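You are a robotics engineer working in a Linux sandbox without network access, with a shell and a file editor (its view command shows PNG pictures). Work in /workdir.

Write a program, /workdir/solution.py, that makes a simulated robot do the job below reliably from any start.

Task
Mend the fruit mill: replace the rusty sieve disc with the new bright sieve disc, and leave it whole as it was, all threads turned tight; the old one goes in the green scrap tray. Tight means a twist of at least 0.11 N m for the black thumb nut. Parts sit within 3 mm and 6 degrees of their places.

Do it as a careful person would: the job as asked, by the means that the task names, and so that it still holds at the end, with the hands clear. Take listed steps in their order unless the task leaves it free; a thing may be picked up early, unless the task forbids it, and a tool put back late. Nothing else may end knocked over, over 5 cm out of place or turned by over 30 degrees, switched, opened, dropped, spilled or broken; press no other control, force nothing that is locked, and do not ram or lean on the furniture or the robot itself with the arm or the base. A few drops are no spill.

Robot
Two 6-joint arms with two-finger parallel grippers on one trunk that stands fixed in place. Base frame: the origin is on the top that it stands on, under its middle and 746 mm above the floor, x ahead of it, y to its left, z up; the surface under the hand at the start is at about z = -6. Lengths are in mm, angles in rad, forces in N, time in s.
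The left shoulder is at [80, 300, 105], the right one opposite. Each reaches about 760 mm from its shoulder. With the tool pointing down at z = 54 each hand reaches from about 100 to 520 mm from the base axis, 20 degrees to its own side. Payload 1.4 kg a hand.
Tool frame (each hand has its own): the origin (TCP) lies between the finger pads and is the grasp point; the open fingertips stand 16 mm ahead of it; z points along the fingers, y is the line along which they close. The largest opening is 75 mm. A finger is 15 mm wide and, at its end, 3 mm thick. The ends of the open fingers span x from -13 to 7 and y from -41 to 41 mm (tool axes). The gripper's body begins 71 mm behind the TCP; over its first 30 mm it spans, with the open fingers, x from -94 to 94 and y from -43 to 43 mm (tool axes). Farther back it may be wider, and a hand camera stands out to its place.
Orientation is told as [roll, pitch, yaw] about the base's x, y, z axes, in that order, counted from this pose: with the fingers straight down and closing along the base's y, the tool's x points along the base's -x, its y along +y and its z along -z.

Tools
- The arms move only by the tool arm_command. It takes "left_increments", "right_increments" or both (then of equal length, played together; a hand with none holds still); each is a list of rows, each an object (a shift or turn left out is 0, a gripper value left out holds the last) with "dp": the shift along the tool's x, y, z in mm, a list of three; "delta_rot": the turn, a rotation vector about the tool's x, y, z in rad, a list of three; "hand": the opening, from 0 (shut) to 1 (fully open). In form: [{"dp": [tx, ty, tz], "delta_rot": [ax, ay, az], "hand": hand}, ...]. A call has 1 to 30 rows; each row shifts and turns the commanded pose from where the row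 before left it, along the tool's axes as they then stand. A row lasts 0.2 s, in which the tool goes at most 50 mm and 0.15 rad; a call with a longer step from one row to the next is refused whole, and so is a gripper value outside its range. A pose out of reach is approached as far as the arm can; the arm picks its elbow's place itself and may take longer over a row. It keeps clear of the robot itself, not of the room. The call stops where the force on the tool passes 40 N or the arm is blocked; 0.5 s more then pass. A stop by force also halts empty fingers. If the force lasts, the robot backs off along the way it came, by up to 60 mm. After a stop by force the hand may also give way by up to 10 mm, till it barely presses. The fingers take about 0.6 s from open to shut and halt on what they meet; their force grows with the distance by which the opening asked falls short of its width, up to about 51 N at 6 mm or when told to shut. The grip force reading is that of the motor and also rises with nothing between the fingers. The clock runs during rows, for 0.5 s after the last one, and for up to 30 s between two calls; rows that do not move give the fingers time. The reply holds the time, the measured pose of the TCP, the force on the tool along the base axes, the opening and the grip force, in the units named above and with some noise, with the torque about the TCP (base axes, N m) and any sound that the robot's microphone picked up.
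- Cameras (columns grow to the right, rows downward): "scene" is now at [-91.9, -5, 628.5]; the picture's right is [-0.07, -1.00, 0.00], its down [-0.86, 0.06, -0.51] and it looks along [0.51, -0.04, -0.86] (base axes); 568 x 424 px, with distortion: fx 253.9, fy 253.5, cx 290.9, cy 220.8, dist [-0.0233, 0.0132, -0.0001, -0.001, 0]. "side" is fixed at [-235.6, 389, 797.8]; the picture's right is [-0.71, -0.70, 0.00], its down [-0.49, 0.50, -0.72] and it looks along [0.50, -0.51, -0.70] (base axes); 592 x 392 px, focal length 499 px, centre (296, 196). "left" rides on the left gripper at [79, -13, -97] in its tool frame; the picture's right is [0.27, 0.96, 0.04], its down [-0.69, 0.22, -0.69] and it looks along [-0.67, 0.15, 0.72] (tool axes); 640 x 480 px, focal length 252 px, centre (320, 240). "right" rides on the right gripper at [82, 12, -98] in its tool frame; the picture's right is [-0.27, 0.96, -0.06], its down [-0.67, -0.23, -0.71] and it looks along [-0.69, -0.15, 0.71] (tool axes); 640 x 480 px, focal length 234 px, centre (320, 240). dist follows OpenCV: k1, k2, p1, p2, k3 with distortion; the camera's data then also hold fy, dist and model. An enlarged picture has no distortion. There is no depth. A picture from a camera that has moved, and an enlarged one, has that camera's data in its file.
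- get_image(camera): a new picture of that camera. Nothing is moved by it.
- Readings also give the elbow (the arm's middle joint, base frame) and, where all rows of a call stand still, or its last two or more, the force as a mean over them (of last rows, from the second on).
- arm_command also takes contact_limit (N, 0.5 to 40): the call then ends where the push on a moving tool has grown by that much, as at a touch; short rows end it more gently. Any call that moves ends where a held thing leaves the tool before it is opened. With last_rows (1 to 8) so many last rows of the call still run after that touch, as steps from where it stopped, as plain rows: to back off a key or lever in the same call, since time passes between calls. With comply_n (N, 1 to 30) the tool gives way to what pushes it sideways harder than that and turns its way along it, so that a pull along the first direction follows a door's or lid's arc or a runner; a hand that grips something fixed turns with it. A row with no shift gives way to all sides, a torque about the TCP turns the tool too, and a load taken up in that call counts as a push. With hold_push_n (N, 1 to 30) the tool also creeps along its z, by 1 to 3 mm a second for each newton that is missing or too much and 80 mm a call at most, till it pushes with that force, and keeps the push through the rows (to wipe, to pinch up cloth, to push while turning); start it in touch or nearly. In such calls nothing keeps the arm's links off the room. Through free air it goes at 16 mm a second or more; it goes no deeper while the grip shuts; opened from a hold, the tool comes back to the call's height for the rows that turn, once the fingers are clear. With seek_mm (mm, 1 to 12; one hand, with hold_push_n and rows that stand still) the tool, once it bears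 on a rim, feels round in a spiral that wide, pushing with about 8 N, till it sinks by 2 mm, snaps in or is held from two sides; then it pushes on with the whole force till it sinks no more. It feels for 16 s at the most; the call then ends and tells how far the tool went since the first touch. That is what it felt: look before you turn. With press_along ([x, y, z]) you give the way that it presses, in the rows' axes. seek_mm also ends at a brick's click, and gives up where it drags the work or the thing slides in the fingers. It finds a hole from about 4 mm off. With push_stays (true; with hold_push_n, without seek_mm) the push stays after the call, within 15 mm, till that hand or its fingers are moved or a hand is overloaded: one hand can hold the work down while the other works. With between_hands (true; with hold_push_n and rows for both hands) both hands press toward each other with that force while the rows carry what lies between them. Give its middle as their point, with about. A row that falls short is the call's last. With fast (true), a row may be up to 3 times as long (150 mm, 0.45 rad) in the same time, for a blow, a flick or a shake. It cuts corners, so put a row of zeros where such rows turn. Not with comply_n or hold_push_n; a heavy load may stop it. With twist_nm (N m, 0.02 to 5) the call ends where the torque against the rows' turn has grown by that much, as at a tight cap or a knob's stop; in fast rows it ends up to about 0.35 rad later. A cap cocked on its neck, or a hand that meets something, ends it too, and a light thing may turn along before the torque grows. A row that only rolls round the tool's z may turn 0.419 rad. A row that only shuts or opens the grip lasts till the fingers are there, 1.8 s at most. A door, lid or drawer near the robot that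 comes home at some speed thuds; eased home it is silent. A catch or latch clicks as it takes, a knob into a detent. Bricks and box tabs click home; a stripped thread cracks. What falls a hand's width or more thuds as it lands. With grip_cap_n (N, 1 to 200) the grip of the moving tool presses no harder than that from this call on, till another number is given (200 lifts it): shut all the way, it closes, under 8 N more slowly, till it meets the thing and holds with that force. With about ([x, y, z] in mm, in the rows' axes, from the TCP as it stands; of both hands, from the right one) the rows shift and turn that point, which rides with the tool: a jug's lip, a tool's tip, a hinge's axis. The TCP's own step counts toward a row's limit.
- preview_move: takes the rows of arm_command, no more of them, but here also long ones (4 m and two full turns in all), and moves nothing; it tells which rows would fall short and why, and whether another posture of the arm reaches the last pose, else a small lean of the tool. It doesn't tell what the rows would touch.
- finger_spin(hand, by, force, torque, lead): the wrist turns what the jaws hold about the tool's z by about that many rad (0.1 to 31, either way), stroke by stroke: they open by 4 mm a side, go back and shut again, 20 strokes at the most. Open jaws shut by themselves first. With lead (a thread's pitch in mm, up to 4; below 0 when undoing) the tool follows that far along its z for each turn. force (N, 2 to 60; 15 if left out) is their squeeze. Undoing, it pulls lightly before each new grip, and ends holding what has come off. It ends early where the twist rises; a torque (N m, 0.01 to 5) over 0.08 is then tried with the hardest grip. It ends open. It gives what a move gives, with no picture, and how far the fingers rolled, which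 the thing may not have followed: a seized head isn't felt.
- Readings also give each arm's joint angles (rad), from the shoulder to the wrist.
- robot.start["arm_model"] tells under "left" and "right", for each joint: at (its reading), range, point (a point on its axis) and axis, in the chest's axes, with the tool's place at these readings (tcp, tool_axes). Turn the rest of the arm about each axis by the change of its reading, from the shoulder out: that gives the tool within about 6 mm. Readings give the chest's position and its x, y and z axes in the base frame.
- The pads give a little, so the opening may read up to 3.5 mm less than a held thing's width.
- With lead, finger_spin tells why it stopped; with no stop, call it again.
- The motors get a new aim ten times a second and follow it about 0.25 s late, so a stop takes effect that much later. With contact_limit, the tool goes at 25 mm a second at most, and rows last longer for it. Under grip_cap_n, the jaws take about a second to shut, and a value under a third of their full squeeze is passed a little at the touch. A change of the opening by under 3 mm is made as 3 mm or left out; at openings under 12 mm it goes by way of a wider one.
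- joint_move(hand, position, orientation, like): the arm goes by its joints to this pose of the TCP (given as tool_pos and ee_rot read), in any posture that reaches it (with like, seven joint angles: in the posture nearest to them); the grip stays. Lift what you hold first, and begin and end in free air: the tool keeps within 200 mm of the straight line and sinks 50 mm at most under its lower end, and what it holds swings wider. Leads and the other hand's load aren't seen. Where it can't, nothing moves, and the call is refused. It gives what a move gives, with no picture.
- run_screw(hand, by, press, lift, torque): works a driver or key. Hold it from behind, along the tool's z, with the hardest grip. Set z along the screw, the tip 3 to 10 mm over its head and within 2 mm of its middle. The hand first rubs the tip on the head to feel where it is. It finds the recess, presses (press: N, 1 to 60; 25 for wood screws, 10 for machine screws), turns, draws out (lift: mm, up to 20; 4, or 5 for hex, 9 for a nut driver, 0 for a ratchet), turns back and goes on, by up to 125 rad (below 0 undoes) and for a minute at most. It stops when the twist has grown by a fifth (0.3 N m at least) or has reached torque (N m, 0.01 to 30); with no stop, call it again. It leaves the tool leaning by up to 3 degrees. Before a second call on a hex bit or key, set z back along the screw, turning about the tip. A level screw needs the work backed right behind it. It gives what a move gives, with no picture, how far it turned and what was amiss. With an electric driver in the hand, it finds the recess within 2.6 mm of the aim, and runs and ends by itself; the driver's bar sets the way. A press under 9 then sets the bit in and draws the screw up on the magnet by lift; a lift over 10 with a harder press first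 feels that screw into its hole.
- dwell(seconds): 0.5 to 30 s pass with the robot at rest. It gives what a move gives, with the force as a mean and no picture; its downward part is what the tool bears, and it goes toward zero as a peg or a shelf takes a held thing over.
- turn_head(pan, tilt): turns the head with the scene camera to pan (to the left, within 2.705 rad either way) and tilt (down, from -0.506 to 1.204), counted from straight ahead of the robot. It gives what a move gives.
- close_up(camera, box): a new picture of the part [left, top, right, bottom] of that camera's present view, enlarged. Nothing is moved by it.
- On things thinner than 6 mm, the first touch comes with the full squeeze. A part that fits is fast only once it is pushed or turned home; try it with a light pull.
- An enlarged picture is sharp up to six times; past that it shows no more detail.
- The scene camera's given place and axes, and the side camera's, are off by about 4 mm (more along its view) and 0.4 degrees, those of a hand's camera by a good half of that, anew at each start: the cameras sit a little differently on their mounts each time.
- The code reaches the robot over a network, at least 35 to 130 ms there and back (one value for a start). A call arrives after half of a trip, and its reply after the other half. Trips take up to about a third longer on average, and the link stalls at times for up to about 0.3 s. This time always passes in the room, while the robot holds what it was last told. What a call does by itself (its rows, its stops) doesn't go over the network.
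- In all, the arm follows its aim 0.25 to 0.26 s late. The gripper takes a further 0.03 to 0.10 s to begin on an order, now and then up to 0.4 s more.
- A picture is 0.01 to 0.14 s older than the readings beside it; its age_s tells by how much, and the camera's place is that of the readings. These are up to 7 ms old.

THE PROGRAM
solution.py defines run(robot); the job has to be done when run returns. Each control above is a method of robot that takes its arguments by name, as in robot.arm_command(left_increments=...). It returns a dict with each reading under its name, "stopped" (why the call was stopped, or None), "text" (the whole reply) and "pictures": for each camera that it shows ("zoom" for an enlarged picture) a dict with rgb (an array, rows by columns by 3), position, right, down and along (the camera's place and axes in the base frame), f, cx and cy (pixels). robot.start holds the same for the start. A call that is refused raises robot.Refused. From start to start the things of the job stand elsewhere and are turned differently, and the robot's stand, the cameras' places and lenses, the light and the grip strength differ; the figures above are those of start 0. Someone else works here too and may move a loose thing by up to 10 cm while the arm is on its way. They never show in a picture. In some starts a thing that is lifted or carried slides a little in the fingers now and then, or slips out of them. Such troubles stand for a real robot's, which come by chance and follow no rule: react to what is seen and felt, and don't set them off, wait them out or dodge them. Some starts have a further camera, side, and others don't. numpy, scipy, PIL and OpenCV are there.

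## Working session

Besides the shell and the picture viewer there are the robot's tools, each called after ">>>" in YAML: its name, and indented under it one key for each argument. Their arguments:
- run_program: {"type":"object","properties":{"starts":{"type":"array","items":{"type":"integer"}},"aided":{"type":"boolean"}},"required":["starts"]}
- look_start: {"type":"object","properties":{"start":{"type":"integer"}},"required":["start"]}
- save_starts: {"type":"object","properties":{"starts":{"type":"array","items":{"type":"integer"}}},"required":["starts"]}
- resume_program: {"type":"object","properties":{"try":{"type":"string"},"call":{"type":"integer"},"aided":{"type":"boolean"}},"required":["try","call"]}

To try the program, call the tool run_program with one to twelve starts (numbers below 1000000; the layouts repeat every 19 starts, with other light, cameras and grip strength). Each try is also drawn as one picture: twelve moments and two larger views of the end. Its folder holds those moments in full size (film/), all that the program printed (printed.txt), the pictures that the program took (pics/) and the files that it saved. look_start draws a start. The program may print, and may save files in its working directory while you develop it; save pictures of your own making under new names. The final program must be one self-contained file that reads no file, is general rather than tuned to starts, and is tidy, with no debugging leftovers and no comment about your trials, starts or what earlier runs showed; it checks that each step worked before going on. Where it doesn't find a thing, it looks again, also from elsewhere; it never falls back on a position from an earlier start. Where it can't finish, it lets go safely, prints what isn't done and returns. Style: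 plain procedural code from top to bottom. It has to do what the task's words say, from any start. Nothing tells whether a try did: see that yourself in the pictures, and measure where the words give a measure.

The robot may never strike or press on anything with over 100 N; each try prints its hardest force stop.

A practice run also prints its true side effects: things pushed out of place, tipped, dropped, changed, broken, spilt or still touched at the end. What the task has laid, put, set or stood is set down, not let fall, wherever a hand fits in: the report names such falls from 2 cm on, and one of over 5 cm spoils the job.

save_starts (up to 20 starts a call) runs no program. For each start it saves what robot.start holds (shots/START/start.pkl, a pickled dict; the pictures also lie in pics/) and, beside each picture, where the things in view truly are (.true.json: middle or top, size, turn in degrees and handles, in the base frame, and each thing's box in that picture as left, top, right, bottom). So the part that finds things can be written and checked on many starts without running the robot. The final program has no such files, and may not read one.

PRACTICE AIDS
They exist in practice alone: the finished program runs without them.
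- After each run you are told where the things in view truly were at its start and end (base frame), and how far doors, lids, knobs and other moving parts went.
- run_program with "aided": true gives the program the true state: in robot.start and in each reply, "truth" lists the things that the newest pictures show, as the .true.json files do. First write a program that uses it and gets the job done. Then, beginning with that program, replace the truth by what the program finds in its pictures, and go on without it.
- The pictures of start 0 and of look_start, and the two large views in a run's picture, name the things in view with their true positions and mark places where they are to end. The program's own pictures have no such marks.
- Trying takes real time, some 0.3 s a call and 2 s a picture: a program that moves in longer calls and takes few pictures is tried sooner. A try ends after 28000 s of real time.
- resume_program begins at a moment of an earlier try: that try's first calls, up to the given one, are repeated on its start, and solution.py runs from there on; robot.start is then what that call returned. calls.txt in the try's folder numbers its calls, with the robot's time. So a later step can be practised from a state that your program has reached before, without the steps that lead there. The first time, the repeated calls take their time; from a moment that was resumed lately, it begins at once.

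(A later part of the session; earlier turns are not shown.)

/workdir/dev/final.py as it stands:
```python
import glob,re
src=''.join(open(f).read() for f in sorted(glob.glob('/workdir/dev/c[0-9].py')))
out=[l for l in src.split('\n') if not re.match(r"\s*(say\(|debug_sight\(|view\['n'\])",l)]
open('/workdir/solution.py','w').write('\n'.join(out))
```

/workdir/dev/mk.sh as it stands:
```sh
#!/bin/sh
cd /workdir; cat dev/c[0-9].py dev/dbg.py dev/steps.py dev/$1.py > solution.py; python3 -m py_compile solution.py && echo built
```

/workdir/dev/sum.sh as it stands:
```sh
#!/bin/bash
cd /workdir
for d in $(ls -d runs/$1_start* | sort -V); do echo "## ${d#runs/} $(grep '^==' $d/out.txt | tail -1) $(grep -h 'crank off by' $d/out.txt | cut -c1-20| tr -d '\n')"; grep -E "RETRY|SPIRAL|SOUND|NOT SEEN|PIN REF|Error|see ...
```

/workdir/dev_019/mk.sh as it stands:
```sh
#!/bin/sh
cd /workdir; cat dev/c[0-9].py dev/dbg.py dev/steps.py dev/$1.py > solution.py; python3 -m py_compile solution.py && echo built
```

```bash
cd /workdir && cat dev/c4.py
```

```text
# ---------------------------------------------------------------- handling

SPREAD = 46.0
PALM = 73.0
OVER_POST = 146.0
LEAST_LEAN, BOWL_LEAN, TABLE_LEAN = 0.2, 0.4, 0.72
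NUT_LEANS = (0.18, 0.6)
THREAD_START = 121.5
RISE_PER_RAD = 1.25 / (2 * np.pi)
TIGHT = 0.11
JAMMED = 0.16


def pinch_point(thing):
    return thing["position"] + UP * thing["grip"]


def post_places(mill, thing):
    """Where the fingers are with a thing seated in the mill, and with it just over the post."""
    return [mill["position"] + UP * (height + thing["grip"]) for height in (thing["seat"], thing["hover"] + 3)]


def table_places(point):
    return [point * [1, 1, 0] + UP * height for height in (12, 75)]


def held_lean(arm):
    """The lean of the fingers at which the held thing is upright."""
    up = arm["holds"]["held"][1][:, 2]
    return np.arctan2(-up[0], -up[2])


def held_height(arm):
    return pose_in_hand(arm)[0][2] - arm["mill"]["position"][2]


def hand_for(arm, position, yaw):
    """The pose of the hand that has the held thing upright at this position."""
    offset, turned = arm["holds"]["held"]
    axes = aimed(yaw, held_lean(arm))
    axes = turn(np.cross(axes @ turned[:, 2], UP)) @ axes
    return position - axes @ offset, axes


def has_width_of(arm, thing):
    return abs(arm["width"] - thing["width"]) < 3.5


def shut_on(arm, thing):
    grip(arm, 0, thing["squeeze"])
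    say('  shut', thing['name'], state(arm))
    if not has_width_of(arm, thing):
        raise Trouble(f"the fingers missed the {thing['name']}")
    note_hold(arm, thing)


def let_go(arm):
    thing = arm["holds"]
    relax(arm)
    if thing:
        thing["position"], thing["axes"] = pose_in_hand(arm)
        arm["holds"] = thing["held"] = None
    grip(arm, SPREAD)


def check_hold(arm):
    """See how the held thing now sits in the fingers."""
    thing = arm["holds"]
    if not has_width_of(arm, thing):
        raise Trouble(f"the {thing['name']} has slipped out")
    if not sight(arm, thing, 10) and not sight(arm, thing, 20):
        print(f"The {thing['name']} is not to be seen in the hand; going by how it was gripped.")
    say('   held', thing['held'][0], round(held_lean(arm), 3), thing['held'][1][1, 2].round(3))


def grip_stance(arm, thing, later):
    """A yaw and lean for taking a thing from the table so that it can be brought upright to the later places."""
    places = table_places(thing["position"])
    for planned in (arm, dict(arm, berth=NARROW_BERTH)):
        for lean in np.arange(LEAST_LEAN, TABLE_LEAN + 0.001, 0.04):
            found = find_stance(planned, later, (lean,)) and find_stance(planned, places, (lean,))
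            if found:
                return found
    raise Trouble(f"the {thing['name']} is out of the {arm['name']} hand's reach")


def pick_up(arm, thing, later):
    """Take a thing from the table, looking at it again at each stage of the way down."""
    place = thing["position"]
    yaw, lean = grip_stance(arm, thing, later)
    axes = aimed(yaw, lean)
    go_above(arm, place, yaw, lean)
    for height, step, span in ((55, 20, 40), (22, 10, 12), (1, 4, 5)):
        glide(arm, pinch_point(thing) + UP * height, axes, step, width=SPREAD)
        if height < 50:
            settle(arm, pinch_point(thing) + UP * (height - 1), axes, 1.5, 2)
        if not sight(arm, thing, span) or apart(thing["position"], place) > 25:
            raise Trouble(f"the {thing['name']} is not where it was")
    if np.linalg.norm(tool_pose(arm)[0] - pinch_point(thing)) > 1.3:
        settle(arm, pinch_point(thing), axes, 1.0, 1)
    shut_on(arm, thing)
    glide(arm, pinch_point(thing) + UP * 40, axes, 8)


def touch_down(arm, position, axes, depth):
    """Feel downward from a pose, by depth at most, until something bears the hand."""
    give = 4 + apart(position, arm["base"]) / 55
    for drop in np.arange(6, depth + give + 6, 6):
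        glide(arm, position - UP * drop, axes, 2, shake=1.5)
        say('   down', drop, tool_pose(arm)[0] - position + UP * drop)
        if tool_pose(arm)[0][2] > position[2] - drop + give:
            return
    raise Trouble(f"nothing bears the {arm['holds']['name']}")


def lower_onto(arm, spot):
    """Stand the held thing on a level surface."""
    thing = arm["holds"]
    yaw, lean = stance(arm, table_places(spot), (held_lean(arm), held_lean(arm) + 0.1))
    go_above(arm, spot, yaw, lean)
    check_hold(arm)
    position, axes = hand_for(arm, spot + UP * (thing["below"] + 20), yaw)
    glide(arm, position, axes, 15)
    settle(arm, position, axes, 2.0, 2)
    touch_down(arm, position, axes, 45)


def leave(arm):
    """Let go of a thing that has been stood down, and see that it stays."""
    thing = arm["holds"]
    let_go(arm)
    say('  set down', thing['name'], thing['position'] - UP * thing['below'])
    position, axes = tool_pose(arm)
    glide(arm, position + UP * 40, axes, 8)
    if not sight(arm, thing, 8):
        raise Trouble(f"the {thing['name']} does not lie where it was put")


def hover_over_post(arm, yaw, lean):
    mill, axes = arm["mill"], aimed(yaw, lean)
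    go_above(arm, mill["position"], yaw, lean, width=SPREAD)
    sight_mill(arm)
    glide(arm, mill["position"] + UP * OVER_POST, axes)
    settle(arm, mill["position"] + UP * OVER_POST, axes, 1.5, 2)
    sight_mill(arm)


def sight_on_post(arm, thing, height):
    """How high a thing sits on the post, or None if it is not there at about this height."""
    mill, bearing = arm["mill"], heading(thing["axes"][:, 0])
    for higher in (0, 8, 20):
        thing["position"], thing["axes"] = mill["position"] + UP * min(height + higher, THREAD_START), turn(UP * bearing)
        if sight(arm, thing, 5) and apart(thing["position"], mill["position"]) < 4 and thing["axes"][2, 2] > np.cos(0.09):
            say('   on post', thing['position'] - mill['position'] - UP * thing['seat'])
            return thing["position"][2] - mill["position"][2]
    thing["axes"] = turn(UP * bearing)
    return None


def is_seated(arm, thing):
    """From just over the post, see whether a thing is all the way down."""
    sight_mill(arm)
    height = sight_on_post(arm, thing, thing["seat"])
    return height is not None and abs(height - thing["seat"]) < 2.5


def withdraw(arm):
    """Let go of a thing on the post and go up to just over the post."""
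    let_go(arm)
    glide(arm, arm["mill"]["position"] + UP * OVER_POST, tool_pose(arm)[1], 8)


def grip_on_post(arm, thing, height, yaw, lean):
    """From just over the post, take hold of a thing that sits on it at this height."""
    mill, axes = arm["mill"], aimed(yaw, lean)
    point = mill["position"] + UP * max(height + thing["grip"], POST_TOP - PALM / np.cos(lean))
    glide(arm, point + UP * 3, axes, 6)
    settle(arm, point, axes, 1.0, 2)
    thing["position"] = mill["position"] + UP * height
    shut_on(arm, thing)


def turn_to(arm, yaw, **options):
    """Turn the hand on the spot."""
    position, axes = tool_pose(arm)
    ahead = facing(arm, position)
    pivot(arm, position, wrap(yaw - ahead) - wrap(aim_of(axes)[0] - ahead), **options)


def draw_off(arm):
    """Draw the held thing up off the post."""
    thing = arm["holds"]
    position, axes = tool_pose(arm)
    for _ in range(12):
        if held_height(arm) > thing["hover"]:
            check_hold(arm)
        way = thing["hover"] - held_height(arm)
        if way < 0:
            thing["on_post"] = False
            sight_mill(arm)
            return rise(arm)
        height = tool_pose(arm)[0][2]
        position[2] = min(max(height + way + 6, position[2] + 3), height + 30)
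        glide(arm, position, axes, 4, shake=1.0)
        say('   up', round(position[2]), tool_pose(arm)[0] - position)
    raise Trouble(f"the {thing['name']} sticks on the post")


def aim_at_post(arm, yaw, aside, tolerance):
    """Look at the held thing and the mill, and bring the thing to rest just over the post; gives the hand's pose."""
    check_hold(arm)
    sight_mill(arm)
    position, axes = hand_for(arm, arm["mill"]["position"] + UP * arm["holds"]["hover"] + aside, yaw)
    if np.linalg.norm(position - tool_pose(arm)[0]) > 5:
        glide(arm, position + UP * 2, axes, 6)
    settle(arm, position, axes, tolerance)
    return position, axes


def put_on_post(arm, wished_yaw=None):
    """Lower the held thing until the post has entered its bore, trying ever wider of the aim if it lands on top."""
    thing, mill = arm["holds"], arm["mill"]
    yaw, lean = stance(arm, post_places(mill, thing), (held_lean(arm), held_lean(arm) + 0.1), wished_yaw)
    go_above(arm, mill["position"], yaw, lean)
    aim_at_post(arm, yaw, 0, 1.5)
    for tried in range(10):
        position, axes = aim_at_post(arm, yaw, level(2.4 * tried) * np.sqrt(tried), 0.7)
        glide(arm, position - UP * 17, axes, 1.5, shake=1.3)
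        say('  lowered', round(held_height(arm) - thing['hover'], 1), tool_pose(arm)[0] - position + level(2.4 * tried) * np.sqrt(tried))
        if held_height(arm) < POST_TOP - 2.5:
            thing["on_post"] = True
            return
        glide(arm, position + UP * 4, axes, 4, shake=1.0)
    raise Trouble(f"the {thing['name']} does not go onto the post")


def slide_down(arm, yaw):
    """Slide the held thing down the post, turn the hand to this yaw and leave the thing there."""
    thing, mill = arm["holds"], arm["mill"]
    carried = aim_of(tool_pose(arm)[1])[0]
    for height in np.linspace(held_height(arm), thing["seat"] + 10, 5)[1:]:
        glide(arm, *hand_for(arm, mill["position"] + UP * height, carried), 4, shake=1.0)
        say('   slid', round(height), pose_in_hand(arm)[0] - mill['position'] - UP * height)
        if held_height(arm) > height + 13:
            raise Trouble(f"the {thing['name']} sticks on its way down")
    turn_to(arm, yaw)
    touch_down(arm, *hand_for(arm, mill["position"] + UP * (thing["seat"] + 5), yaw), 15)
    say('  seated', held_height(arm) - thing['seat'])
    withdraw(arm)


# ---------------------------------------------------------------- the nut

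def nut_strokes(arm, nut, leans):
    """The lean, and the lowest and highest yaw, with which the hand can turn the nut."""
    places = post_places(arm["mill"], nut)
    ahead = facing(arm, places[0])
    for swing in (1.5, 1.3, 1.1, 0.9, 0.7, 0.5, 0.3):
        for lean in np.arange(leans[0], max(leans[0], leans[-1] - 0.25 * swing) + 0.001, 0.04):
            if all(hand_fits(arm, place, aimed(ahead + swing * part, lean)) for part in (0, 1, -1, 0.5, -0.5) for place in places):
                return lean, ahead - swing, ahead + swing
    raise Trouble("the mill is out of reach")


def grip_nut_anew(arm, nut, yaw, lean):
    """Open, swing back to a yaw and shut on the nut again."""
    let_go(arm)
    turn_to(arm, yaw)
    pin_command(arm)
    sight_mill(arm)
    nut["position"], nut["axes"] = arm["mill"]["position"] + UP * nut["level"], LEVEL
    settle(arm, pinch_point(nut), aimed(yaw, lean), 1.0, 2)
    shut_on(arm, nut)


def turn_nut(arm, nut, angle, press=0.0, **options):
    """Turn the held nut, going along with its thread and bearing down with press newtons."""
    climb = np.clip(nut["level"] + angle * RISE_PER_RAD, nut["seat"], THREAD_START) - nut["level"]
    nut["level"] += climb
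    pivot(arm, tool_pose(arm)[0], angle, climb, force=-UP * press, **options)


def twist(arm):
    """The clockwise torque of the wrist, friction included: the mean of its reading and of what its give tells."""
    spin = chain(arm, arm["q"])[2][5, 5]
    return (arm["reply"][arm["name"] + "_ft_torque"][2] + STIFFNESS[5] * (arm["q"][5] - arm["command"][5]) * spin) / 2


def comes_off(arm):
    """Whether the held nut follows a light pull."""
    position, axes = tool_pose(arm)
    follow(arm, [(position + UP * 8, axes)] * 6, shake=1.2)
    say('  pulled', tool_pose(arm)[0] - position, truth(arm['robot'], 'nut', 'steel'))
    return tool_pose(arm)[0][2] - position[2] > 4.0


def unscrew(arm, nut, lean, low, high):
    """Turn the held nut until it is free of its thread. Bearing down at first keeps the mill from turning along."""
    turn_nut(arm, nut, 0.55, press=5, step=0.06)
    say('  loosen', round(twist(arm), 3), state(arm))
    if abs(twist(arm)) > 0.3:
        raise Trouble("the nut does not come loose")
    for _ in range(int(60 / (high - low))):
        turn_nut(arm, nut, high - low - wrap(aim_of(tool_pose(arm)[1])[0] - low), twist_nm=JAMMED)
        say('  turned', state(arm))
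        if nut["level"] > THREAD_START - 2 and comes_off(arm):
            nut["threaded"] = False
            return
        grip_nut_anew(arm, nut, low, lean)
    raise Trouble("the nut does not come off")


def screw_down(arm, nut, lean, low, high):
    """Turn the nut stroke by stroke, near its seat in short steps, until the twist has grown well beyond tight."""
    tight_steps = 0
    for _ in range(int(60 / (high - low))):
        grip_nut_anew(arm, nut, high, lean)
        room, load = high - low, TIGHT
        while room > 0.05:
            free = (nut["level"] - nut["seat"]) / RISE_PER_RAD - 2.0
            if free > 0.2:
                angle = min(room, free)
                turn_nut(arm, nut, -angle, twist_nm=JAMMED)
            else:
                angle = min(room, 0.07 if load > 0.04 else 0.18)
                turn_nut(arm, nut, -angle, press=4)
            room -= angle
            load = twist(arm) - np.median(nut["idle_twists"])
            say('  screwed', round(angle, 2), round(free, 1), round(load, 3), state(arm), [t[2] for t in truth(arm['robot'], 'nut', 'steel', 'crank')])
            if load < 0.04:
                nut["idle_twists"].append(twist(arm))
            tight_steps += load > 1.2 * TIGHT
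            if load > 1.8 * TIGHT or tight_steps > 7:
                return load
    raise Trouble("the nut does not get tight")
```

```bash
cd /workdir && cat dev/c5.py; cat dev/dbg.py
```

```text
# ---------------------------------------------------------------- the job

def make_parts():
    disc = dict(fit=fit_disc, radius=58, height=14, below=4.2, grip=8.3, width=20.3, squeeze=200, seat=38.2, hover=POST_TOP + 9.2)
    parts = [dict(disc, name="rusty disc", rusty=True), dict(disc, name="bright disc", rusty=False),
             dict(name="crank", fit=fit_crank, radius=62, height=86, below=13, grip=36, width=20.8, squeeze=200, seat=52,
                  hover=POST_TOP + 5),
             dict(name="nut", fit=fit_nut, radius=16, height=14, below=0, grip=8, width=26.7, squeeze=25, seat=114,
                  hover=POST_TOP + 5, level=115, idle_twists=[0.1])]
    return [dict(part, held=None, axes=LEVEL, on_post=part["name"] != "bright disc", threaded=part["name"] == "nut")
            for part in parts]


def best_spot(view, arms, room):
    """A bare place in a view, with this much room round it, that all these arms reach, or None.
    Places well away from the mill and the robot are preferred."""
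    mill = arms[0]["mill"]
    points, clearance = (grid[::2, ::2] for grid in bare_table(view, mill))
    reaches = np.array([np.linalg.norm(points - arm["base"], axis=2) for arm in arms])
    stretch = np.abs(reaches - 310).max(0)
    open_air = np.min([gap_to_mill(mill, points), np.linalg.norm(points, axis=2) - 50, reaches.min(0) - 110], 0)
    costs = stretch + 0.2 * np.abs(points[..., 1])
    costs -= 3 * np.minimum(clearance, room + 20) + 1.5 * np.minimum(open_air, 210 - 1.5 * room)
    for lean in (0.36, 0.6):
        usable = (clearance > room) & (stretch < 130 + 250 * lean) & (points[..., 0] > 100) & (np.abs(points[..., 1]) < 500)
        for spot in points[usable][np.argsort(costs[usable])][:240:3]:
            if all(find_stance(arm, table_places(spot), (lean,)) for arm in arms):
                say('spot', room, spot)
                return spot
    return None


def find_spot(arms, thing):
    """A place to set a thing down, by the scene camera or else by a hand's. The arms are parked before and after."""
    arm, room = arms[0], max(thing["radius"] + 12, 36)
    spot = best_spot(scene_view(arm["robot"]), arms, room)
    if spot is not None:
        return spot
    for place in lookouts(arm, BENCH):
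        overlook(arm, place)
        spot = best_spot(look_past(arm, around(place, 400)), arms, room - 10)
        if spot is not None:
            park(arm)
            return spot
    raise Trouble("there is no room on the table")


def search(arms, seeker, thing):
    """Look for a thing with one hand's camera, and then with the other's; gives the arm that found it."""
    for arm in arms:
        if seeker(arm, thing):
            return arm
        park(arm)
    raise Trouble(f"the {thing['name']} is not to be found")


def recover(arm):
    """After a trouble: keep hold only of what can be carried, and go clear."""
    thing = arm["holds"]
    relax(arm)
    if not thing or thing["threaded"] or not has_width_of(arm, thing):
        let_go(arm)
    elif thing["on_post"]:
        draw_off(arm)
    rise(arm)
    if arm["mill"]["lost"]:
        search([arm], seek_mill, arm["mill"])


def attempt(step, arm, *arguments):
    """Do a step, beginning it anew after a trouble, and park the arm."""
    say('==', step.__name__, arm['robot'].n, arm['robot'].last['time'])
    for tried in range(6):
        try:
            if tried:
                recover(arm)
            result = step(arm, *arguments)
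            park(arm)
            return result
        except (Trouble, arm["robot"].Refused) as trouble:
            print(f"Trouble: {trouble}.")
            say('RETRY', trouble, truth(arm['robot'], 'nut', 'crank', 'rusty', 'bright', 'steel'))
    raise Trouble("six tries have failed")


def learn_arm(arm):
    """Calibrate an arm and its camera on the mill; gives the views that it took."""
    measured = find_fingers(arm)
    views = survey_mill(arm)
    if not measured:
        find_fingers(arm)
    calibrate(arm, views)
    return views


def get_bearings(arms, mill, crank):
    """Find the mill, calibrate both arms on it, and see which way its handle and the crank point."""
    robot = arms[0]["robot"]
    for arm in arms:
        jump(arm, angles_for(arm, *resting_pose(arm)))
    scene = scene_view(robot)
    score, foot = spot_mill(scene, BENCH, 400)
    say('mill', score, foot)
    if score > 0.5:
        mill["position"] = foot
    else:
        park(search(arms, seek_mill, mill))
    views = [view for arm in arms for view in attempt(learn_arm, arm)]
    mill["handle"] = red_bearing(views, mill["position"] + UP * 105, 150)
    crank["axes"] = turn(UP * red_bearing(views, mill["position"] + UP * 120, KNOB[0]))
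    say('bearings', np.degrees([wrap(mill['handle'] + np.pi), heading(crank['axes'][:, 0])]), truth(robot, 'steel', 'crank'))
    return scene


def fetch(arm, thing, later, most_lean=np.inf):
    """Get a thing into the hand. One that could only be gripped at too great a lean is set down nearer and taken anew."""
    if arm["holds"] is not thing:
        search([arm], seek, thing)
        pick_up(arm, thing, later)
    if held_lean(arm) > most_lean + 0.03:
        park(arm)
        lower_onto(arm, find_spot([arm], thing))
        leave(arm)
        pick_up(arm, thing, later)


def move_to_spot(arm, thing, spot):
    fetch(arm, thing, table_places(spot))
    lower_onto(arm, spot)
    leave(arm)


def take_nut_off(arm, nut, spot):
    if nut["on_post"]:
        lean, low, high = nut_strokes(arm, nut, NUT_LEANS)
        say('strokes', lean, high - low)
        hover_over_post(arm, low, lean)
        height = sight_on_post(arm, nut, nut["level"])
        if height is not None:
            nut.update(level=height, threaded=True)
            grip_on_post(arm, nut, height, low, lean)
            unscrew(arm, nut, lean, low, high)
            draw_off(arm)
    move_to_spot(arm, nut, spot)


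def grip_crank(arm, crank):
    """Take hold of the crank's sleeve, with its arm between the fingers; gives a yaw at which it can be lifted."""
    places, yaw = post_places(arm["mill"], crank), heading(crank["axes"][:, 0])
    for lean in np.arange(0.2, 0.65, 0.04):
        carry = hand_fits(arm, places[0], aimed(yaw, lean)) and find_stance(arm, places, (lean,), yaw)
        if carry:
            break
    else:
        raise Trouble("the crank is out of reach")
    say('crank stance', wrap(yaw - facing(arm, places[0])), wrap(carry[0] - yaw), lean)
    hover_over_post(arm, yaw, lean)
    height = sight_on_post(arm, crank, crank["seat"])
    if height is None:
        raise Trouble("the crank is not on the post")
    yaw = heading(crank["axes"][:, 0])
    crank.setdefault("bearing", yaw)
    grip_on_post(arm, crank, crank["seat"] if height < crank["seat"] + 3 else height, yaw, lean)
    return carry[0]


def lift_crank(arm, crank):
    if crank["on_post"]:
        turn_to(arm, grip_crank(arm, crank), climb=3)
        draw_off(arm)


def take_disc_out(arm, disc):
    """Draw a disc off the post, if it is there."""
    yaw, lean = stance(arm, post_places(arm["mill"], disc), (BOWL_LEAN - 0.04, BOWL_LEAN))
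    hover_over_post(arm, yaw, lean)
    height = sight_on_post(arm, disc, disc["seat"])
    if height is not None:
        grip_on_post(arm, disc, height, yaw, lean)
        draw_off(arm)


def scrap(arm, disc, tray):
    if disc["on_post"] or arm["holds"]:
        search([arm], seek_tray, tray)
    if disc["on_post"]:
        take_disc_out(arm, disc)
    fetch(arm, disc, table_places(tray["position"]))
    lower_onto(arm, tray["position"])
    if not lies_in_tray(arm, pose_in_hand(arm)[0]):
        raise Trouble("the scrap tray is not where it was")
    leave(arm)


def put_disc_in(arm, disc):
    if disc["on_post"]:
        take_disc_out(arm, disc)
    fetch(arm, disc, post_places(arm["mill"], disc), BOWL_LEAN)
    put_on_post(arm)
    slide_down(arm, aim_of(tool_pose(arm)[1])[0])
    if not is_seated(arm, disc):
        raise Trouble("the bright disc has not gone all the way down")


def put_crank_back(arm, crank):
    lift_crank(arm, crank)
    put_on_post(arm, crank["bearing"])
    slide_down(arm, crank["bearing"] + aim_of(tool_pose(arm)[1])[0] - heading(pose_in_hand(arm)[1][:, 0]))
    if not is_seated(arm, crank) or abs(wrap(heading(crank["axes"][:, 0]) - crank["bearing"])) > 0.075:
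        raise Trouble("the crank does not sit as it did")
    say('  crank off by', np.degrees(wrap(heading(crank["axes"][:, 0]) - crank["bearing"])))


def start_nut(arm, nut):
    """Set the nut on the post and turn it until its thread has caught."""
    fetch(arm, nut, post_places(arm["mill"], nut), NUT_LEANS[1] - 0.1)
    _, low, high = nut_strokes(arm, nut, (held_lean(arm), held_lean(arm) + 0.2))
    put_on_post(arm, high)
    nut["level"] = THREAD_START
    turn_nut(arm, nut, low - high - wrap(aim_of(tool_pose(arm)[1])[0] - high), press=3, twist_nm=JAMMED)
    say('  started', round(twist(arm), 3), state(arm))
    relax(arm)
    if comes_off(arm):
        raise Trouble("the nut's thread has not caught")
    nut["threaded"] = True


def put_nut_back(arm, nut):
    lean, low, high = nut_strokes(arm, nut, NUT_LEANS)
    if nut["on_post"]:
        hover_over_post(arm, high, lean)
        nut["threaded"] = sight_on_post(arm, nut, nut["level"]) is not None
    if nut["threaded"]:
        glide(arm, arm["mill"]["position"] + UP * (nut["level"] + nut["grip"] + 3), aimed(high, lean), 6)
    else:
        start_nut(arm, nut)
    load = screw_down(arm, nut, lean, low, high)
    withdraw(arm)
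    if not is_seated(arm, nut):
        raise Trouble("the nut has not gone all the way down")
    return load


def put_away(arm):
    """Set down on the bare table whatever the hand still holds."""
    recover(arm)
    if arm["holds"]:
        park(arm)
        lower_onto(arm, find_spot([arm], arm["holds"]))
        let_go(arm)


def nearest_first(arms, thing):
    return sorted(arms, key=lambda arm: apart(arm["base"], thing["position"]))


def mend(arms, mill, undone):
    """The whole job. The arm nearer the tray moves the discs while the other keeps the crank, which cannot stand."""
    rusty, bright, crank, nut = make_parts()
    scene = get_bearings(arms, mill, crank)
    share, middle = spot_tray(scene)
    tray = dict(name="scrap tray", position=middle)
    if share < 0.3:
        park(search(nearest_first(arms, tray), seek_tray, tray))
    worker, holder = nearest_first(arms, tray)
    turner = nearest_first(arms, mill)[0]
    bright["position"] = holder["base"] + [270, 0, 0]

    handover = find_spot(arms, bright)
    attempt(move_to_spot, search([holder, worker], seek, bright), bright, handover)
    attempt(take_nut_off, turner, nut, find_spot([turner], nut))
    attempt(lift_crank, holder, crank)
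    attempt(scrap, worker, rusty, tray)
    undone.pop(0)
    attempt(put_disc_in, worker, bright)
    undone.pop(0)
    attempt(put_crank_back, holder, crank)
    undone.pop(0)
    load = attempt(put_nut_back, turner, nut)
    print(f"The mill is mended; its nut was turned tight with about {load:.2f} N m.")


def run(robot):
    mill = dict(name="mill", position=BENCH, handle=0.0, lost=False)
    arms = [make_arm(robot, name, mill) for name in ("left", "right")]
    undone = ["rusty disc into the scrap tray", "bright disc into the mill", "crank back on", "nut back on and tight"]
    try:
        mend(arms, mill, undone)
    except (Trouble, robot.Refused) as trouble:
        print(f"Giving up: {trouble}. Not done: {', '.join(undone)}.")
        mill["lost"] = False
        for arm in sorted(arms, key=lambda arm: -apart(tool_pose(arm)[0], resting_pose(arm)[0])):
            try:
                attempt(put_away, arm)
            except Trouble:
                print(f"The {arm['name']} hand could not be cleared.")
import pickle, json, glob, sys
np.set_printoptions(precision=2,suppress=True,linewidth=220,legacy="1.25")
class Fake:
    def __init__(s,start): s.start=start
def load_start(n): return pickle.load(open(f'/workdir/shots/{n}/start.pkl','rb'))
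def true_of(n):
    T={}
    for f in glob.glob(f'/workdir/shots/{n}/pics/*.true.json'):
        for t in json.load(open(f))['things']: T[t['name']]=t
    return T
def overlay(view,items,s=1,gamma=1):
    im=cv2.resize(view['rgb'][:,:,::-1],None,fx=s,fy=s,interpolation=cv2.INTER_CUBIC)
    if gamma!=1: im=(255*(im/255.)**gamma).astype(np.uint8)
    for it in items:
        o,p,R=it[:3]; m=it[3] if len(it)>3 else None
        if callable(o): o=o(view,p,R)
        for k,u in enumerate(drawn(view,o,p,R)[0]):
            if abs(u).max()<5000: cv2.circle(im,(int((u[0]*s-.5)*16),int((u[1]*s-.5)*16)),14,(0,255,0) if m is None or m[k] else (255,0,255),-1,cv2.LINE_AA,4)
    return im
_OUT=[]
def say(*a):
    if not _OUT: _OUT.append(open('out.txt','w') if 'run' in globals() else sys.stdout)
    print(" ".join(map(str,a)).replace("array",""),file=_OUT[0],flush=True)
def tr(r,name):
    for t in r['truth']:
        if name in t['name']: return t
def truth(robot,*names):
    r=robot.get_image(camera='scene')
    return [(n,t['centre'],t['yaw'],t['tilt']) if t else (n,None) for n in names for t in [tr(r,n)]]
def state(arm):
    r=arm['reply'];h=arm['name']
    return f"t{r['time']} p{tool_pose(arm)[0]} lag{np.round((arm['command']-arm['q'])*1000).astype(int)} F{r[h+'_wrist_force']} T{r[h+'_ft_torque']} w{arm['width']} g{r[h+'_grip_force']}"+''.join(' |'+l for l in r['text'].split('\n') if 'sound' in l or 'heard' in l)
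def load_pic(path):
    d=json.load(open(path[:-4]+'.json')); d['rgb']=np.ascontiguousarray(cv2.imread(path)[:,:,::-1]); return d

class _P(pickle.Pickler):
    def persistent_id(s,o):
        if isinstance(o,Counted): return 'robot'
        if callable(o) and getattr(o,'__name__','').startswith('fit_'): return o.__name__
def dump(o,path): 
    with open(path,'wb') as f: _P(f).dump(o)
def undump(path,robot=None):
    u=pickle.Unpickler(open(path,'rb')); 
    class U(pickle.Unpickler):
        def persistent_load(s,k): return robot if k=='robot' else globals()[k]
    return U(open(path,'rb')).load()
class Counted:
    def __init__(s,robot,n=0): s.r=robot; s.n=n; s.start=robot.start; s.Refused=robot.Refused; s.last=robot.start
    def __getattr__(s,k):
        f=getattr(s.r,k)
        def g(**kw):
            s.n+=1; s.last=dict(dict(time=s.last['time']),**f(**kw))
            for l in s.last['text'].split('\n'):
                if any(w in l for w in('sound','heard','thud','click','crack')): say('SOUND',s.n,l)
            return s.last
        return g
def truth(robot,*names):
    if 'truth' not in robot.start: return ''
    r=robot.last
    if any(tr(r,n) is None for n in names): r=robot.get_image(camera='scene')
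    return [(n,t['centre'],t['yaw'],t['tilt']) if t else (n,None) for n in names for t in [tr(r,n)]]
def debug_sight(arm,thing,view,seen,span):
    n=getattr(arm['robot'],'n',0)
    say(f"   sight#{n} {thing['name']} span{span}",view.get('n'),'NONE' if seen is None else (seen[0]-thing['position'],np.degrees(turn_vector(seen[1]@thing['axes'].T)).round(1)))
    v={k:x for k,x in view.items() if k not in('rgb','image','hidden')}
    v['jpg']=cv2.imencode('.png',view['rgb'])[1]; v['hid']=cv2.imencode('.png',view['hidden'])[1]
    dump((v,thing,span,seen,tool_pose(arm,view['q']),arm['width'],arm['mill']),f"s{n:04d}_{thing['name'].split()[0]}.pkl")
def load_sight(path):
    v,*rest=undump(path); v['rgb']=cv2.imdecode(v['jpg'],1); v['hidden']=cv2.imdecode(v['hid'],0)
    v['image']=cv2.GaussianBlur(v['rgb'].astype(np.float32),(0,0),0.8); return (v,*rest)
def run_steps(robot,steps,resume=None,until=None):
    import traceback
    robot=Counted(robot); S=dict(robot=robot); first=0
    if resume:
        S=undump(resume,robot); robot.n=S['calls']; first=[f.__name__ for f in steps].index(S['step'])+1
    for f in steps[first:]:
        say('==',f.__name__,robot.n,robot.last['time'])
        try: f(S)
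        except Exception as e:
            say(traceback.format_exc()); print('FAILED',f.__name__,e); S['calls']=robot.n; dump(S,'ck_failed.pkl'); return
        S['step']=f.__name__; S['calls']=robot.n; dump(S,f'ck_{f.__name__}.pkl')
        if f.__name__==until: break
    say('== end',robot.n,robot.last['time'])
```

```bash
cd /workdir && dev/mk.sh e13
```

```text
built
```

>>> run_program:
  starts: [304,305,306,308,309,310,312,313,307,311]

```text
start 304: the program ran to its end; ended at 1087 s after 520 calls; force stops 0; side effects: none; picture: runs/025_start304/film.png
truly, at the start (base frame, mm): steel fruit mill middle [329.0, -112.0, 57.0], turned -51.0 degrees; bright sieve disc middle [217.0, 179.0, 12.0], turned 43.0 degrees; paddle crank middle [364.0, -154.0, 83.0], turned -51.0 degrees; black thumb nut middle [355.0, -144.0, 115.0], turned -51.0 degrees; rusty sieve disc middle [355.0, -144.0, 37.0], turned -51.0 degrees; scrap top [436.0, -374.0, -2.0], turned -74.0 degrees; green scrap tray middle [436.0, -374.0, 5.0], turned -74.0 degrees; sieve board middle [242.0, 166.0, -1.0], turned -60.0 degrees; fruit mill leaflet middle [667.0, -389.0, 127.0], turned -73.0 degrees
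truly, at the end (base frame, mm): steel fruit mill middle [329.0, -112.0, 57.0], turned -51.0 degrees; bright sieve disc middle [356.0, -144.0, 37.0], turned -92.0 degrees; paddle crank middle [364.0, -155.0, 83.0], turned -51.0 degrees; black thumb nut middle [356.0, -145.0, 115.0], turned 11.0 degrees; rusty sieve disc middle [444.0, -376.0, 7.0], turned -81.0 degrees; scrap top [436.0, -374.0, -2.0], turned -74.0 degrees; green scrap tray middle [436.0, -374.0, 5.0], turned -74.0 degrees; sieve board middle [242.0, 166.0, -1.0], turned -60.0 degrees
Trouble: the nut is not where it was.
The mill is mended; its nut was turned tight with about 0.29 N m.

start 305: the program ran to its end; ended at 1266 s after 584 calls; force stops 0; side effects: none; picture: runs/025_start305/film.png
truly, at the start (base frame, mm): steel fruit mill middle [261.0, 45.0, 59.0], turned -116.0 degrees; bright sieve disc middle [304.0, 334.0, 14.0], turned 88.0 degrees; paddle crank middle [237.0, -5.0, 84.0], turned -116.0 degrees; black thumb nut middle [243.0, 7.0, 117.0], turned -116.0 degrees; rusty sieve disc middle [243.0, 7.0, 39.0], turned -116.0 degrees; scrap top [419.0, -267.0, 0.0], turned -73.0 degrees; green scrap tray middle [419.0, -267.0, 7.0], turned -73.0 degrees; sieve board middle [325.0, 330.0, 0.0], turned -102.0 degrees; fruit mill leaflet middle [636.0, -262.0, 128.0], turned -82.0 degrees
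truly, at the end (base frame, mm): steel fruit mill middle [260.0, 44.0, 59.0], turned -115.0 degrees; bright sieve disc middle [242.0, 6.0, 39.0], turned 47.0 degrees; paddle crank middle [236.0, -6.0, 84.0], turned -116.0 degrees; black thumb nut middle [242.0, 6.0, 117.0], turned -47.0 degrees; rusty sieve disc middle [425.0, -270.0, 9.0], turned -169.0 degrees; scrap top [419.0, -267.0, 0.0], turned -73.0 degrees; sieve board middle [325.0, 330.0, 0.0], turned -102.0 degrees; green scrap tray middle [419.0, -267.0, 7.0], turned -73.0 degrees
Trouble: the bright disc is not where it was.
Trouble: the right arm was stopped: stopped in row 6 (right hand): the held thing left the tool; the commanded pose is now the measured one.
Trouble: the left arm was stopped: stopped in row 5 (left hand): the held thing left the tool; the commanded pose is now the measured one.
The mill is mended; its nut was turned tight with about 0.30 N m.

start 306: the program ran to its end; ended at 943 s after 460 calls; force stops 0; side effects: none; picture: runs/025_start306/film.png
truly, at the start (base frame, mm): steel fruit mill middle [263.0, -8.0, 55.0], turned -74.0 degrees; bright sieve disc middle [302.0, 263.0, 10.0], turned 55.0 degrees; paddle crank middle [278.0, -61.0, 80.0], turned -74.0 degrees; black thumb nut middle [275.0, -49.0, 115.0], turned -93.0 degrees; rusty sieve disc middle [275.0, -49.0, 35.0], turned -74.0 degrees; scrap top [268.0, -355.0, -4.0], turned -65.0 degrees; fruit mill leaflet middle [538.0, -318.0, 124.0], turned -94.0 degrees; sieve board middle [300.0, 254.0, -4.0], turned -93.0 degrees; green scrap tray middle [268.0, -355.0, 3.0], turned -65.0 degrees
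truly, at the end (base frame, mm): steel fruit mill middle [263.0, -9.0, 55.0], turned -73.0 degrees; bright sieve disc middle [275.0, -49.0, 35.0], turned -69.0 degrees; paddle crank middle [279.0, -61.0, 80.0], turned -73.0 degrees; black thumb nut middle [275.0, -49.0, 113.0], turned 4.0 degrees; rusty sieve disc middle [267.0, -356.0, 5.0], turned -171.0 degrees; scrap top [268.0, -355.0, -4.0], turned -65.0 degrees; green scrap tray middle [268.0, -355.0, 3.0], turned -65.0 degrees; sieve board middle [300.0, 254.0, -4.0], turned -93.0 degrees; fruit mill leaflet middle [538.0, -318.0, 124.0], turned -94.0 degrees
The mill is mended; its nut was turned tight with about 0.30 N m.

start 308: the program ran to its end; ended at 1103 s after 500 calls; force stops 0; side effects: none; picture: runs/025_start308/film.png
truly, at the start (base frame, mm): steel fruit mill middle [325.0, 57.0, 57.0], turned -117.0 degrees; bright sieve disc middle [357.0, 316.0, 12.0], turned 75.0 degrees; paddle crank middle [300.0, 8.0, 82.0], turned -117.0 degrees; black thumb nut middle [306.0, 19.0, 115.0], turned -117.0 degrees; rusty sieve disc middle [306.0, 19.0, 37.0], turned -117.0 degrees; scrap top [290.0, -263.0, -2.0], turned -119.0 degrees; sieve board middle [376.0, 320.0, -2.0], turned -127.0 degrees; fruit mill leaflet middle [535.0, -294.0, 127.0], turned -106.0 degrees; green scrap tray middle [290.0, -263.0, 5.0], turned -119.0 degrees
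truly, at the end (base frame, mm): steel fruit mill middle [324.0, 57.0, 57.0], turned -117.0 degrees; bright sieve disc middle [305.0, 19.0, 37.0], turned -71.0 degrees; paddle crank middle [299.0, 8.0, 82.0], turned -118.0 degrees; black thumb nut middle [305.0, 19.0, 115.0], turned -54.0 degrees; rusty sieve disc middle [292.0, -268.0, 7.0], turned -171.0 degrees; scrap top [290.0, -263.0, -2.0], turned -119.0 degrees; sieve board middle [376.0, 320.0, -2.0], turned -127.0 degrees; green scrap tray middle [290.0, -263.0, 5.0], turned -119.0 degrees; fruit mill leaflet middle [535.0, -294.0, 127.0], turned -106.0 degrees
The mill is mended; its nut was turned tight with about 0.24 N m.

start 309: the program ran to its end; ended at 1006 s after 503 calls; force stops 0; side effects: none; picture: runs/025_start309/film.png
truly, at the start (base frame, mm): steel fruit mill middle [310.0, 12.0, 62.0], turned -95.0 degrees; bright sieve disc middle [323.0, 295.0, 17.0], turned 77.0 degrees; paddle crank middle [305.0, -43.0, 88.0], turned -95.0 degrees; black thumb nut middle [307.0, -30.0, 121.0], turned -178.0 degrees; rusty sieve disc middle [307.0, -30.0, 42.0], turned -95.0 degrees; scrap top [380.0, -329.0, 3.0], turned -91.0 degrees; green scrap tray middle [380.0, -329.0, 10.0], turned -91.0 degrees; sieve board middle [306.0, 309.0, 4.0], turned -88.0 degrees; fruit mill leaflet middle [641.0, -283.0, 132.0], turned -87.0 degrees
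truly, at the end (base frame, mm): steel fruit mill middle [310.0, 10.0, 62.0], turned -95.0 degrees; bright sieve disc middle [307.0, -32.0, 42.0], turned -1.0 degrees; paddle crank middle [305.0, -45.0, 88.0], turned -97.0 degrees; black thumb nut middle [306.0, -32.0, 120.0], turned -48.0 degrees; rusty sieve disc middle [381.0, -334.0, 12.0], turned -150.0 degrees; scrap top [380.0, -329.0, 3.0], turned -91.0 degrees; sieve board middle [306.0, 309.0, 4.0], turned -88.0 degrees; green scrap tray middle [380.0, -329.0, 10.0], turned -91.0 degrees
The mill is mended; its nut was turned tight with about 0.31 N m.

start 310: the program ran to its end; ended at 1105 s after 530 calls; force stops 0; side effects: none; picture: runs/025_start310/film.png
truly, at the start (base frame, mm): steel fruit mill middle [289.0, 66.0, 57.0], turned -34.0 degrees; bright sieve disc middle [239.0, 374.0, 12.0], turned -165.0 degrees; paddle crank middle [335.0, 35.0, 82.0], turned -34.0 degrees; black thumb nut middle [324.0, 42.0, 115.0], turned 127.0 degrees; rusty sieve disc middle [324.0, 42.0, 37.0], turned -34.0 degrees; scrap top [327.0, -235.0, -2.0], turned -76.0 degrees; green scrap tray middle [327.0, -235.0, 5.0], turned -76.0 degrees; sieve board middle [235.0, 365.0, -2.0], turned -120.0 degrees; fruit mill leaflet middle [608.0, -147.0, 126.0], turned -84.0 degrees
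truly, at the end (base frame, mm): steel fruit mill middle [290.0, 65.0, 57.0], turned -33.0 degrees; bright sieve disc middle [325.0, 43.0, 37.0], turned 31.0 degrees; paddle crank middle [335.0, 35.0, 82.0], turned -34.0 degrees; black thumb nut middle [325.0, 42.0, 115.0], turned 19.0 degrees; rusty sieve disc middle [326.0, -239.0, 7.0], turned -72.0 degrees; scrap top [327.0, -235.0, -2.0], turned -76.0 degrees; sieve board middle [235.0, 365.0, -2.0], turned -120.0 degrees; green scrap tray middle [327.0, -235.0, 5.0], turned -76.0 degrees
Trouble: the left arm was stopped: stopped in row 6 (left hand): the held thing left the tool; the commanded pose is now the measured one.
The mill is mended; its nut was turned tight with about 0.26 N m.

start 312: the program ran to its end; ended at 952 s after 464 calls; force stops 0; side effects: none; picture: runs/025_start312/film.png
truly, at the start (base frame, mm): steel fruit mill middle [300.0, -32.0, 54.0], turned -59.0 degrees; bright sieve disc middle [287.0, 275.0, 9.0], turned -115.0 degrees; paddle crank middle [328.0, -79.0, 79.0], turned -59.0 degrees; black thumb nut middle [322.0, -68.0, 113.0], turned 65.0 degrees; rusty sieve disc middle [322.0, -68.0, 34.0], turned -59.0 degrees; scrap top [403.0, -275.0, -5.0], turned -89.0 degrees; green scrap tray middle [403.0, -275.0, 2.0], turned -89.0 degrees; sieve board middle [296.0, 274.0, -5.0], turned -32.0 degrees; fruit mill leaflet middle [649.0, -274.0, 123.0], turned -70.0 degrees
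truly, at the end (base frame, mm): steel fruit mill middle [301.0, -33.0, 54.0], turned -59.0 degrees; bright sieve disc middle [323.0, -68.0, 34.0], turned 99.0 degrees; paddle crank middle [329.0, -80.0, 79.0], turned -60.0 degrees; black thumb nut middle [322.0, -69.0, 112.0], turned -25.0 degrees; rusty sieve disc middle [409.0, -277.0, 4.0], turned -100.0 degrees; scrap top [403.0, -275.0, -5.0], turned -89.0 degrees; sieve board middle [296.0, 274.0, -5.0], turned -32.0 degrees; green scrap tray middle [403.0, -275.0, 2.0], turned -89.0 degrees
The mill is mended; its nut was turned tight with about 0.31 N m.

start 313: the program ran to its end; ended at 1078 s after 510 calls; force stops 0; side effects: none; picture: runs/025_start313/film.png
truly, at the start (base frame, mm): steel fruit mill middle [228.0, 88.0, 57.0], turned -70.0 degrees; bright sieve disc middle [219.0, 403.0, 12.0], turned 135.0 degrees; paddle crank middle [247.0, 36.0, 82.0], turned -70.0 degrees; black thumb nut middle [242.0, 48.0, 115.0], turned -70.0 degrees; rusty sieve disc middle [242.0, 48.0, 37.0], turned -70.0 degrees; scrap top [334.0, -231.0, -2.0], turned -91.0 degrees; green scrap tray middle [334.0, -231.0, 5.0], turned -91.0 degrees; fruit mill leaflet middle [551.0, -167.0, 126.0], turned -90.0 degrees; sieve board middle [233.0, 394.0, -2.0], turned -109.0 degrees
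truly, at the end (base frame, mm): steel fruit mill middle [228.0, 88.0, 57.0], turned -70.0 degrees; bright sieve disc middle [243.0, 48.0, 37.0], turned -81.0 degrees; paddle crank middle [247.0, 36.0, 82.0], turned -70.0 degrees; black thumb nut middle [242.0, 48.0, 115.0], turned -9.0 degrees; rusty sieve disc middle [341.0, -234.0, 7.0], turned -118.0 degrees; scrap top [334.0, -231.0, -2.0], turned -91.0 degrees; sieve board middle [233.0, 394.0, -2.0], turned -109.0 degrees; green scrap tray middle [334.0, -231.0, 5.0], turned -91.0 degrees
The mill is mended; its nut was turned tight with about 0.21 N m.

start 307: the program ran to its end; ended at 1034 s after 494 calls; force stops 0; side effects: none; picture: runs/025_start307/film.png
truly, at the start (base frame, mm): steel fruit mill middle [299.0, 53.0, 60.0], turned -158.0 degrees; bright sieve disc middle [367.0, 302.0, 15.0], turned -173.0 degrees; paddle crank middle [248.0, 33.0, 86.0], turned -158.0 degrees; black thumb nut middle [260.0, 38.0, 118.0], turned -158.0 degrees; rusty sieve disc middle [260.0, 38.0, 40.0], turned -158.0 degrees; scrap top [271.0, -271.0, 1.0], turned -81.0 degrees; sieve board middle [355.0, 304.0, 2.0], turned -106.0 degrees; fruit mill leaflet middle [574.0, -294.0, 130.0], turned -93.0 degrees; green scrap tray middle [271.0, -271.0, 8.0], turned -81.0 degrees
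truly, at the end (base frame, mm): steel fruit mill middle [299.0, 53.0, 60.0], turned -158.0 degrees; bright sieve disc middle [260.0, 38.0, 40.0], turned 47.0 degrees; paddle crank middle [248.0, 33.0, 86.0], turned -158.0 degrees; black thumb nut middle [260.0, 37.0, 118.0], turned -96.0 degrees; rusty sieve disc middle [269.0, -276.0, 10.0], turned 118.0 degrees; scrap top [271.0, -271.0, 1.0], turned -81.0 degrees; sieve board middle [355.0, 304.0, 2.0], turned -106.0 degrees; green scrap tray middle [271.0, -271.0, 8.0], turned -81.0 degrees; fruit mill leaflet middle [574.0, -294.0, 130.0], turned -93.0 degrees
The mill is mended; its nut was turned tight with about 0.29 N m.

start 311: the program ran to its end; ended at 1055 s after 494 calls; force stops 0; side effects: none; picture: runs/025_start311/film.png
truly, at the start (base frame, mm): steel fruit mill middle [230.0, -7.0, 57.0], turned -48.0 degrees; bright sieve disc middle [239.0, 298.0, 12.0], turned 42.0 degrees; paddle crank middle [267.0, -48.0, 83.0], turned -48.0 degrees; black thumb nut middle [258.0, -38.0, 115.0], turned -48.0 degrees; rusty sieve disc middle [258.0, -38.0, 37.0], turned -48.0 degrees; scrap top [339.0, -247.0, -2.0], turned -78.0 degrees; green scrap tray middle [339.0, -247.0, 5.0], turned -78.0 degrees; sieve board middle [237.0, 317.0, -1.0], turned -97.0 degrees; fruit mill leaflet middle [602.0, -243.0, 127.0], turned -89.0 degrees
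truly, at the end (base frame, mm): steel fruit mill middle [230.0, -7.0, 57.0], turned -49.0 degrees; bright sieve disc middle [259.0, -38.0, 37.0], turned -62.0 degrees; paddle crank middle [267.0, -48.0, 83.0], turned -49.0 degrees; black thumb nut middle [258.0, -39.0, 115.0], turned 8.0 degrees; rusty sieve disc middle [349.0, -251.0, 7.0], turned -98.0 degrees; scrap top [339.0, -247.0, -2.0], turned -78.0 degrees; sieve board middle [237.0, 317.0, -1.0], turned -97.0 degrees; green scrap tray middle [339.0, -247.0, 5.0], turned -78.0 degrees
The mill is mended; its nut was turned tight with about 0.22 N m.
```

```bash
cd /workdir && dev/sum.sh 025 '|STOP|lowered' 14; python3 dev/final.py; cp solution.py dev/final_v2.py.txt
```

```text
## 025_start304 == end 520 1086.8   crank off by -0.09
      1  lowered -18.8 [ -0.06 -0.35 -18.8 ]
      1  lowered -27.8 [ -0.14 -1.01 -27.82]
      1 RETRY the nut is not where it was 
      1  lowered -9.9 [ 0.22 0.03 -9.88]
## 025_start305 == end 584 1265.4   crank off by 0.080
      1 RETRY the bright disc is not where it was 
      1 STOP stopped in row 6 (right hand): the held thing left the tool; the commanded pose is now the measured one ["right joints allow a turn about the too
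      1 RETRY the right arm was stopped: stopped in row 6 (right hand): the held thing left the tool; the commanded pose is now the measured one 
      1  lowered -17.4 [ 0.25 0.73 -17.44]
      1  lowered -18.7 [ -0.16 0.05 -18.73]
      1 STOP stopped in row 5 (left hand): the held thing left the tool; the commanded pose is now the measured one ["left joints allow a turn about the tool'
      1 RETRY the left arm was stopped: stopped in row 5 (left hand): the held thing left the tool; the commanded pose is now the measured one 
      1  lowered -9.9 [ 0.07 -0.2 -9.89]
## 025_start306 == end 460 942.8   crank off by -0.05
      1  lowered -18.9 [ -0.43 -0.73 -18.88]
      1  lowered -23.3 [ 0.17 -0.39 -23.33]
      1  lowered -9.7 [-0.51 0.51 -9.74]
## 025_start307 == end 494 1033.5   crank off by 0.082
      1  lowered -21.1 [ -0.09 0.16 -21.07]
      1  lowered -18.6 [ -0.43 0.44 -18.63]
      1  lowered -9.4 [-0.29 -0.49 -9.4 ]
## 025_start308 == end 500 1102.8   crank off by -0.32
      1  lowered -20.8 [ -0.76 0.2 -20.78]
      1  lowered -20.8 [ 0.57 -0.56 -20.85]
      1  lowered -9.9 [ 0.27 0.09 -9.85]
## 025_start309 == end 503 1006.1   crank off by -0.63
      1  lowered -19.9 [ -0.18 -0.42 -19.93]
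      1  lowered -21.7 [ -0.17 -0.22 -21.69]
      1  lowered -10.3 [ 0.46 0.6 -10.28]
## 025_start310 == end 530 1105.4   crank off by -0.46
      1 STOP stopped in row 6 (left hand): the held thing left the tool; the commanded pose is now the measured one ["left joints allow a turn about the tool'
      1 RETRY the left arm was stopped: stopped in row 6 (left hand): the held thing left the tool; the commanded pose is now the measured one 
      1  lowered -22.7 [ -0.21 0.09 -22.76]
      1  lowered -20.8 [ 0.22 -0.88 -20.74]
      1  lowered -5.6 [-0.74 0. -5.59]
      1  lowered -5.3 [-0.84 0.92 -5.31]
      1  lowered -9.0 [ 0.45 -0.46 -9.02]
## 025_start311 == end 494 1054.9   crank off by -0.29
      1  lowered -18.5 [ -0.69 -0.57 -18.55]
      1  lowered -21.0 [ -0.17 -0.48 -20.98]
      1  lowered -10.1 [ 0.16 0.43 -10.14]
## 025_start312 == end 464 952.2   crank off by -0.23
      1  lowered -18.8 [ 0.62 0.37 -18.8 ]
      1  lowered -23.6 [ 0.32 -0.31 -23.61]
      1  lowered -9.8 [-0.28 0.22 -9.8 ]
## 025_start313 == end 510 1077.8   crank off by -0.15
      1  lowered -21.0 [ 0.01 -0.38 -20.95]
      1  lowered -18.0 [ -0.33 -0.18 -18.05]
      1  lowered -5.2 [-0.33 -0.32 -5.24]
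      1  lowered -5.3 [-0.76 0.08 -5.33]
      1  lowered -4.9 [ 0.54 -1.99 -4.94]
      1  lowered -9.3 [ 0.39 0.42 -9.35]
```

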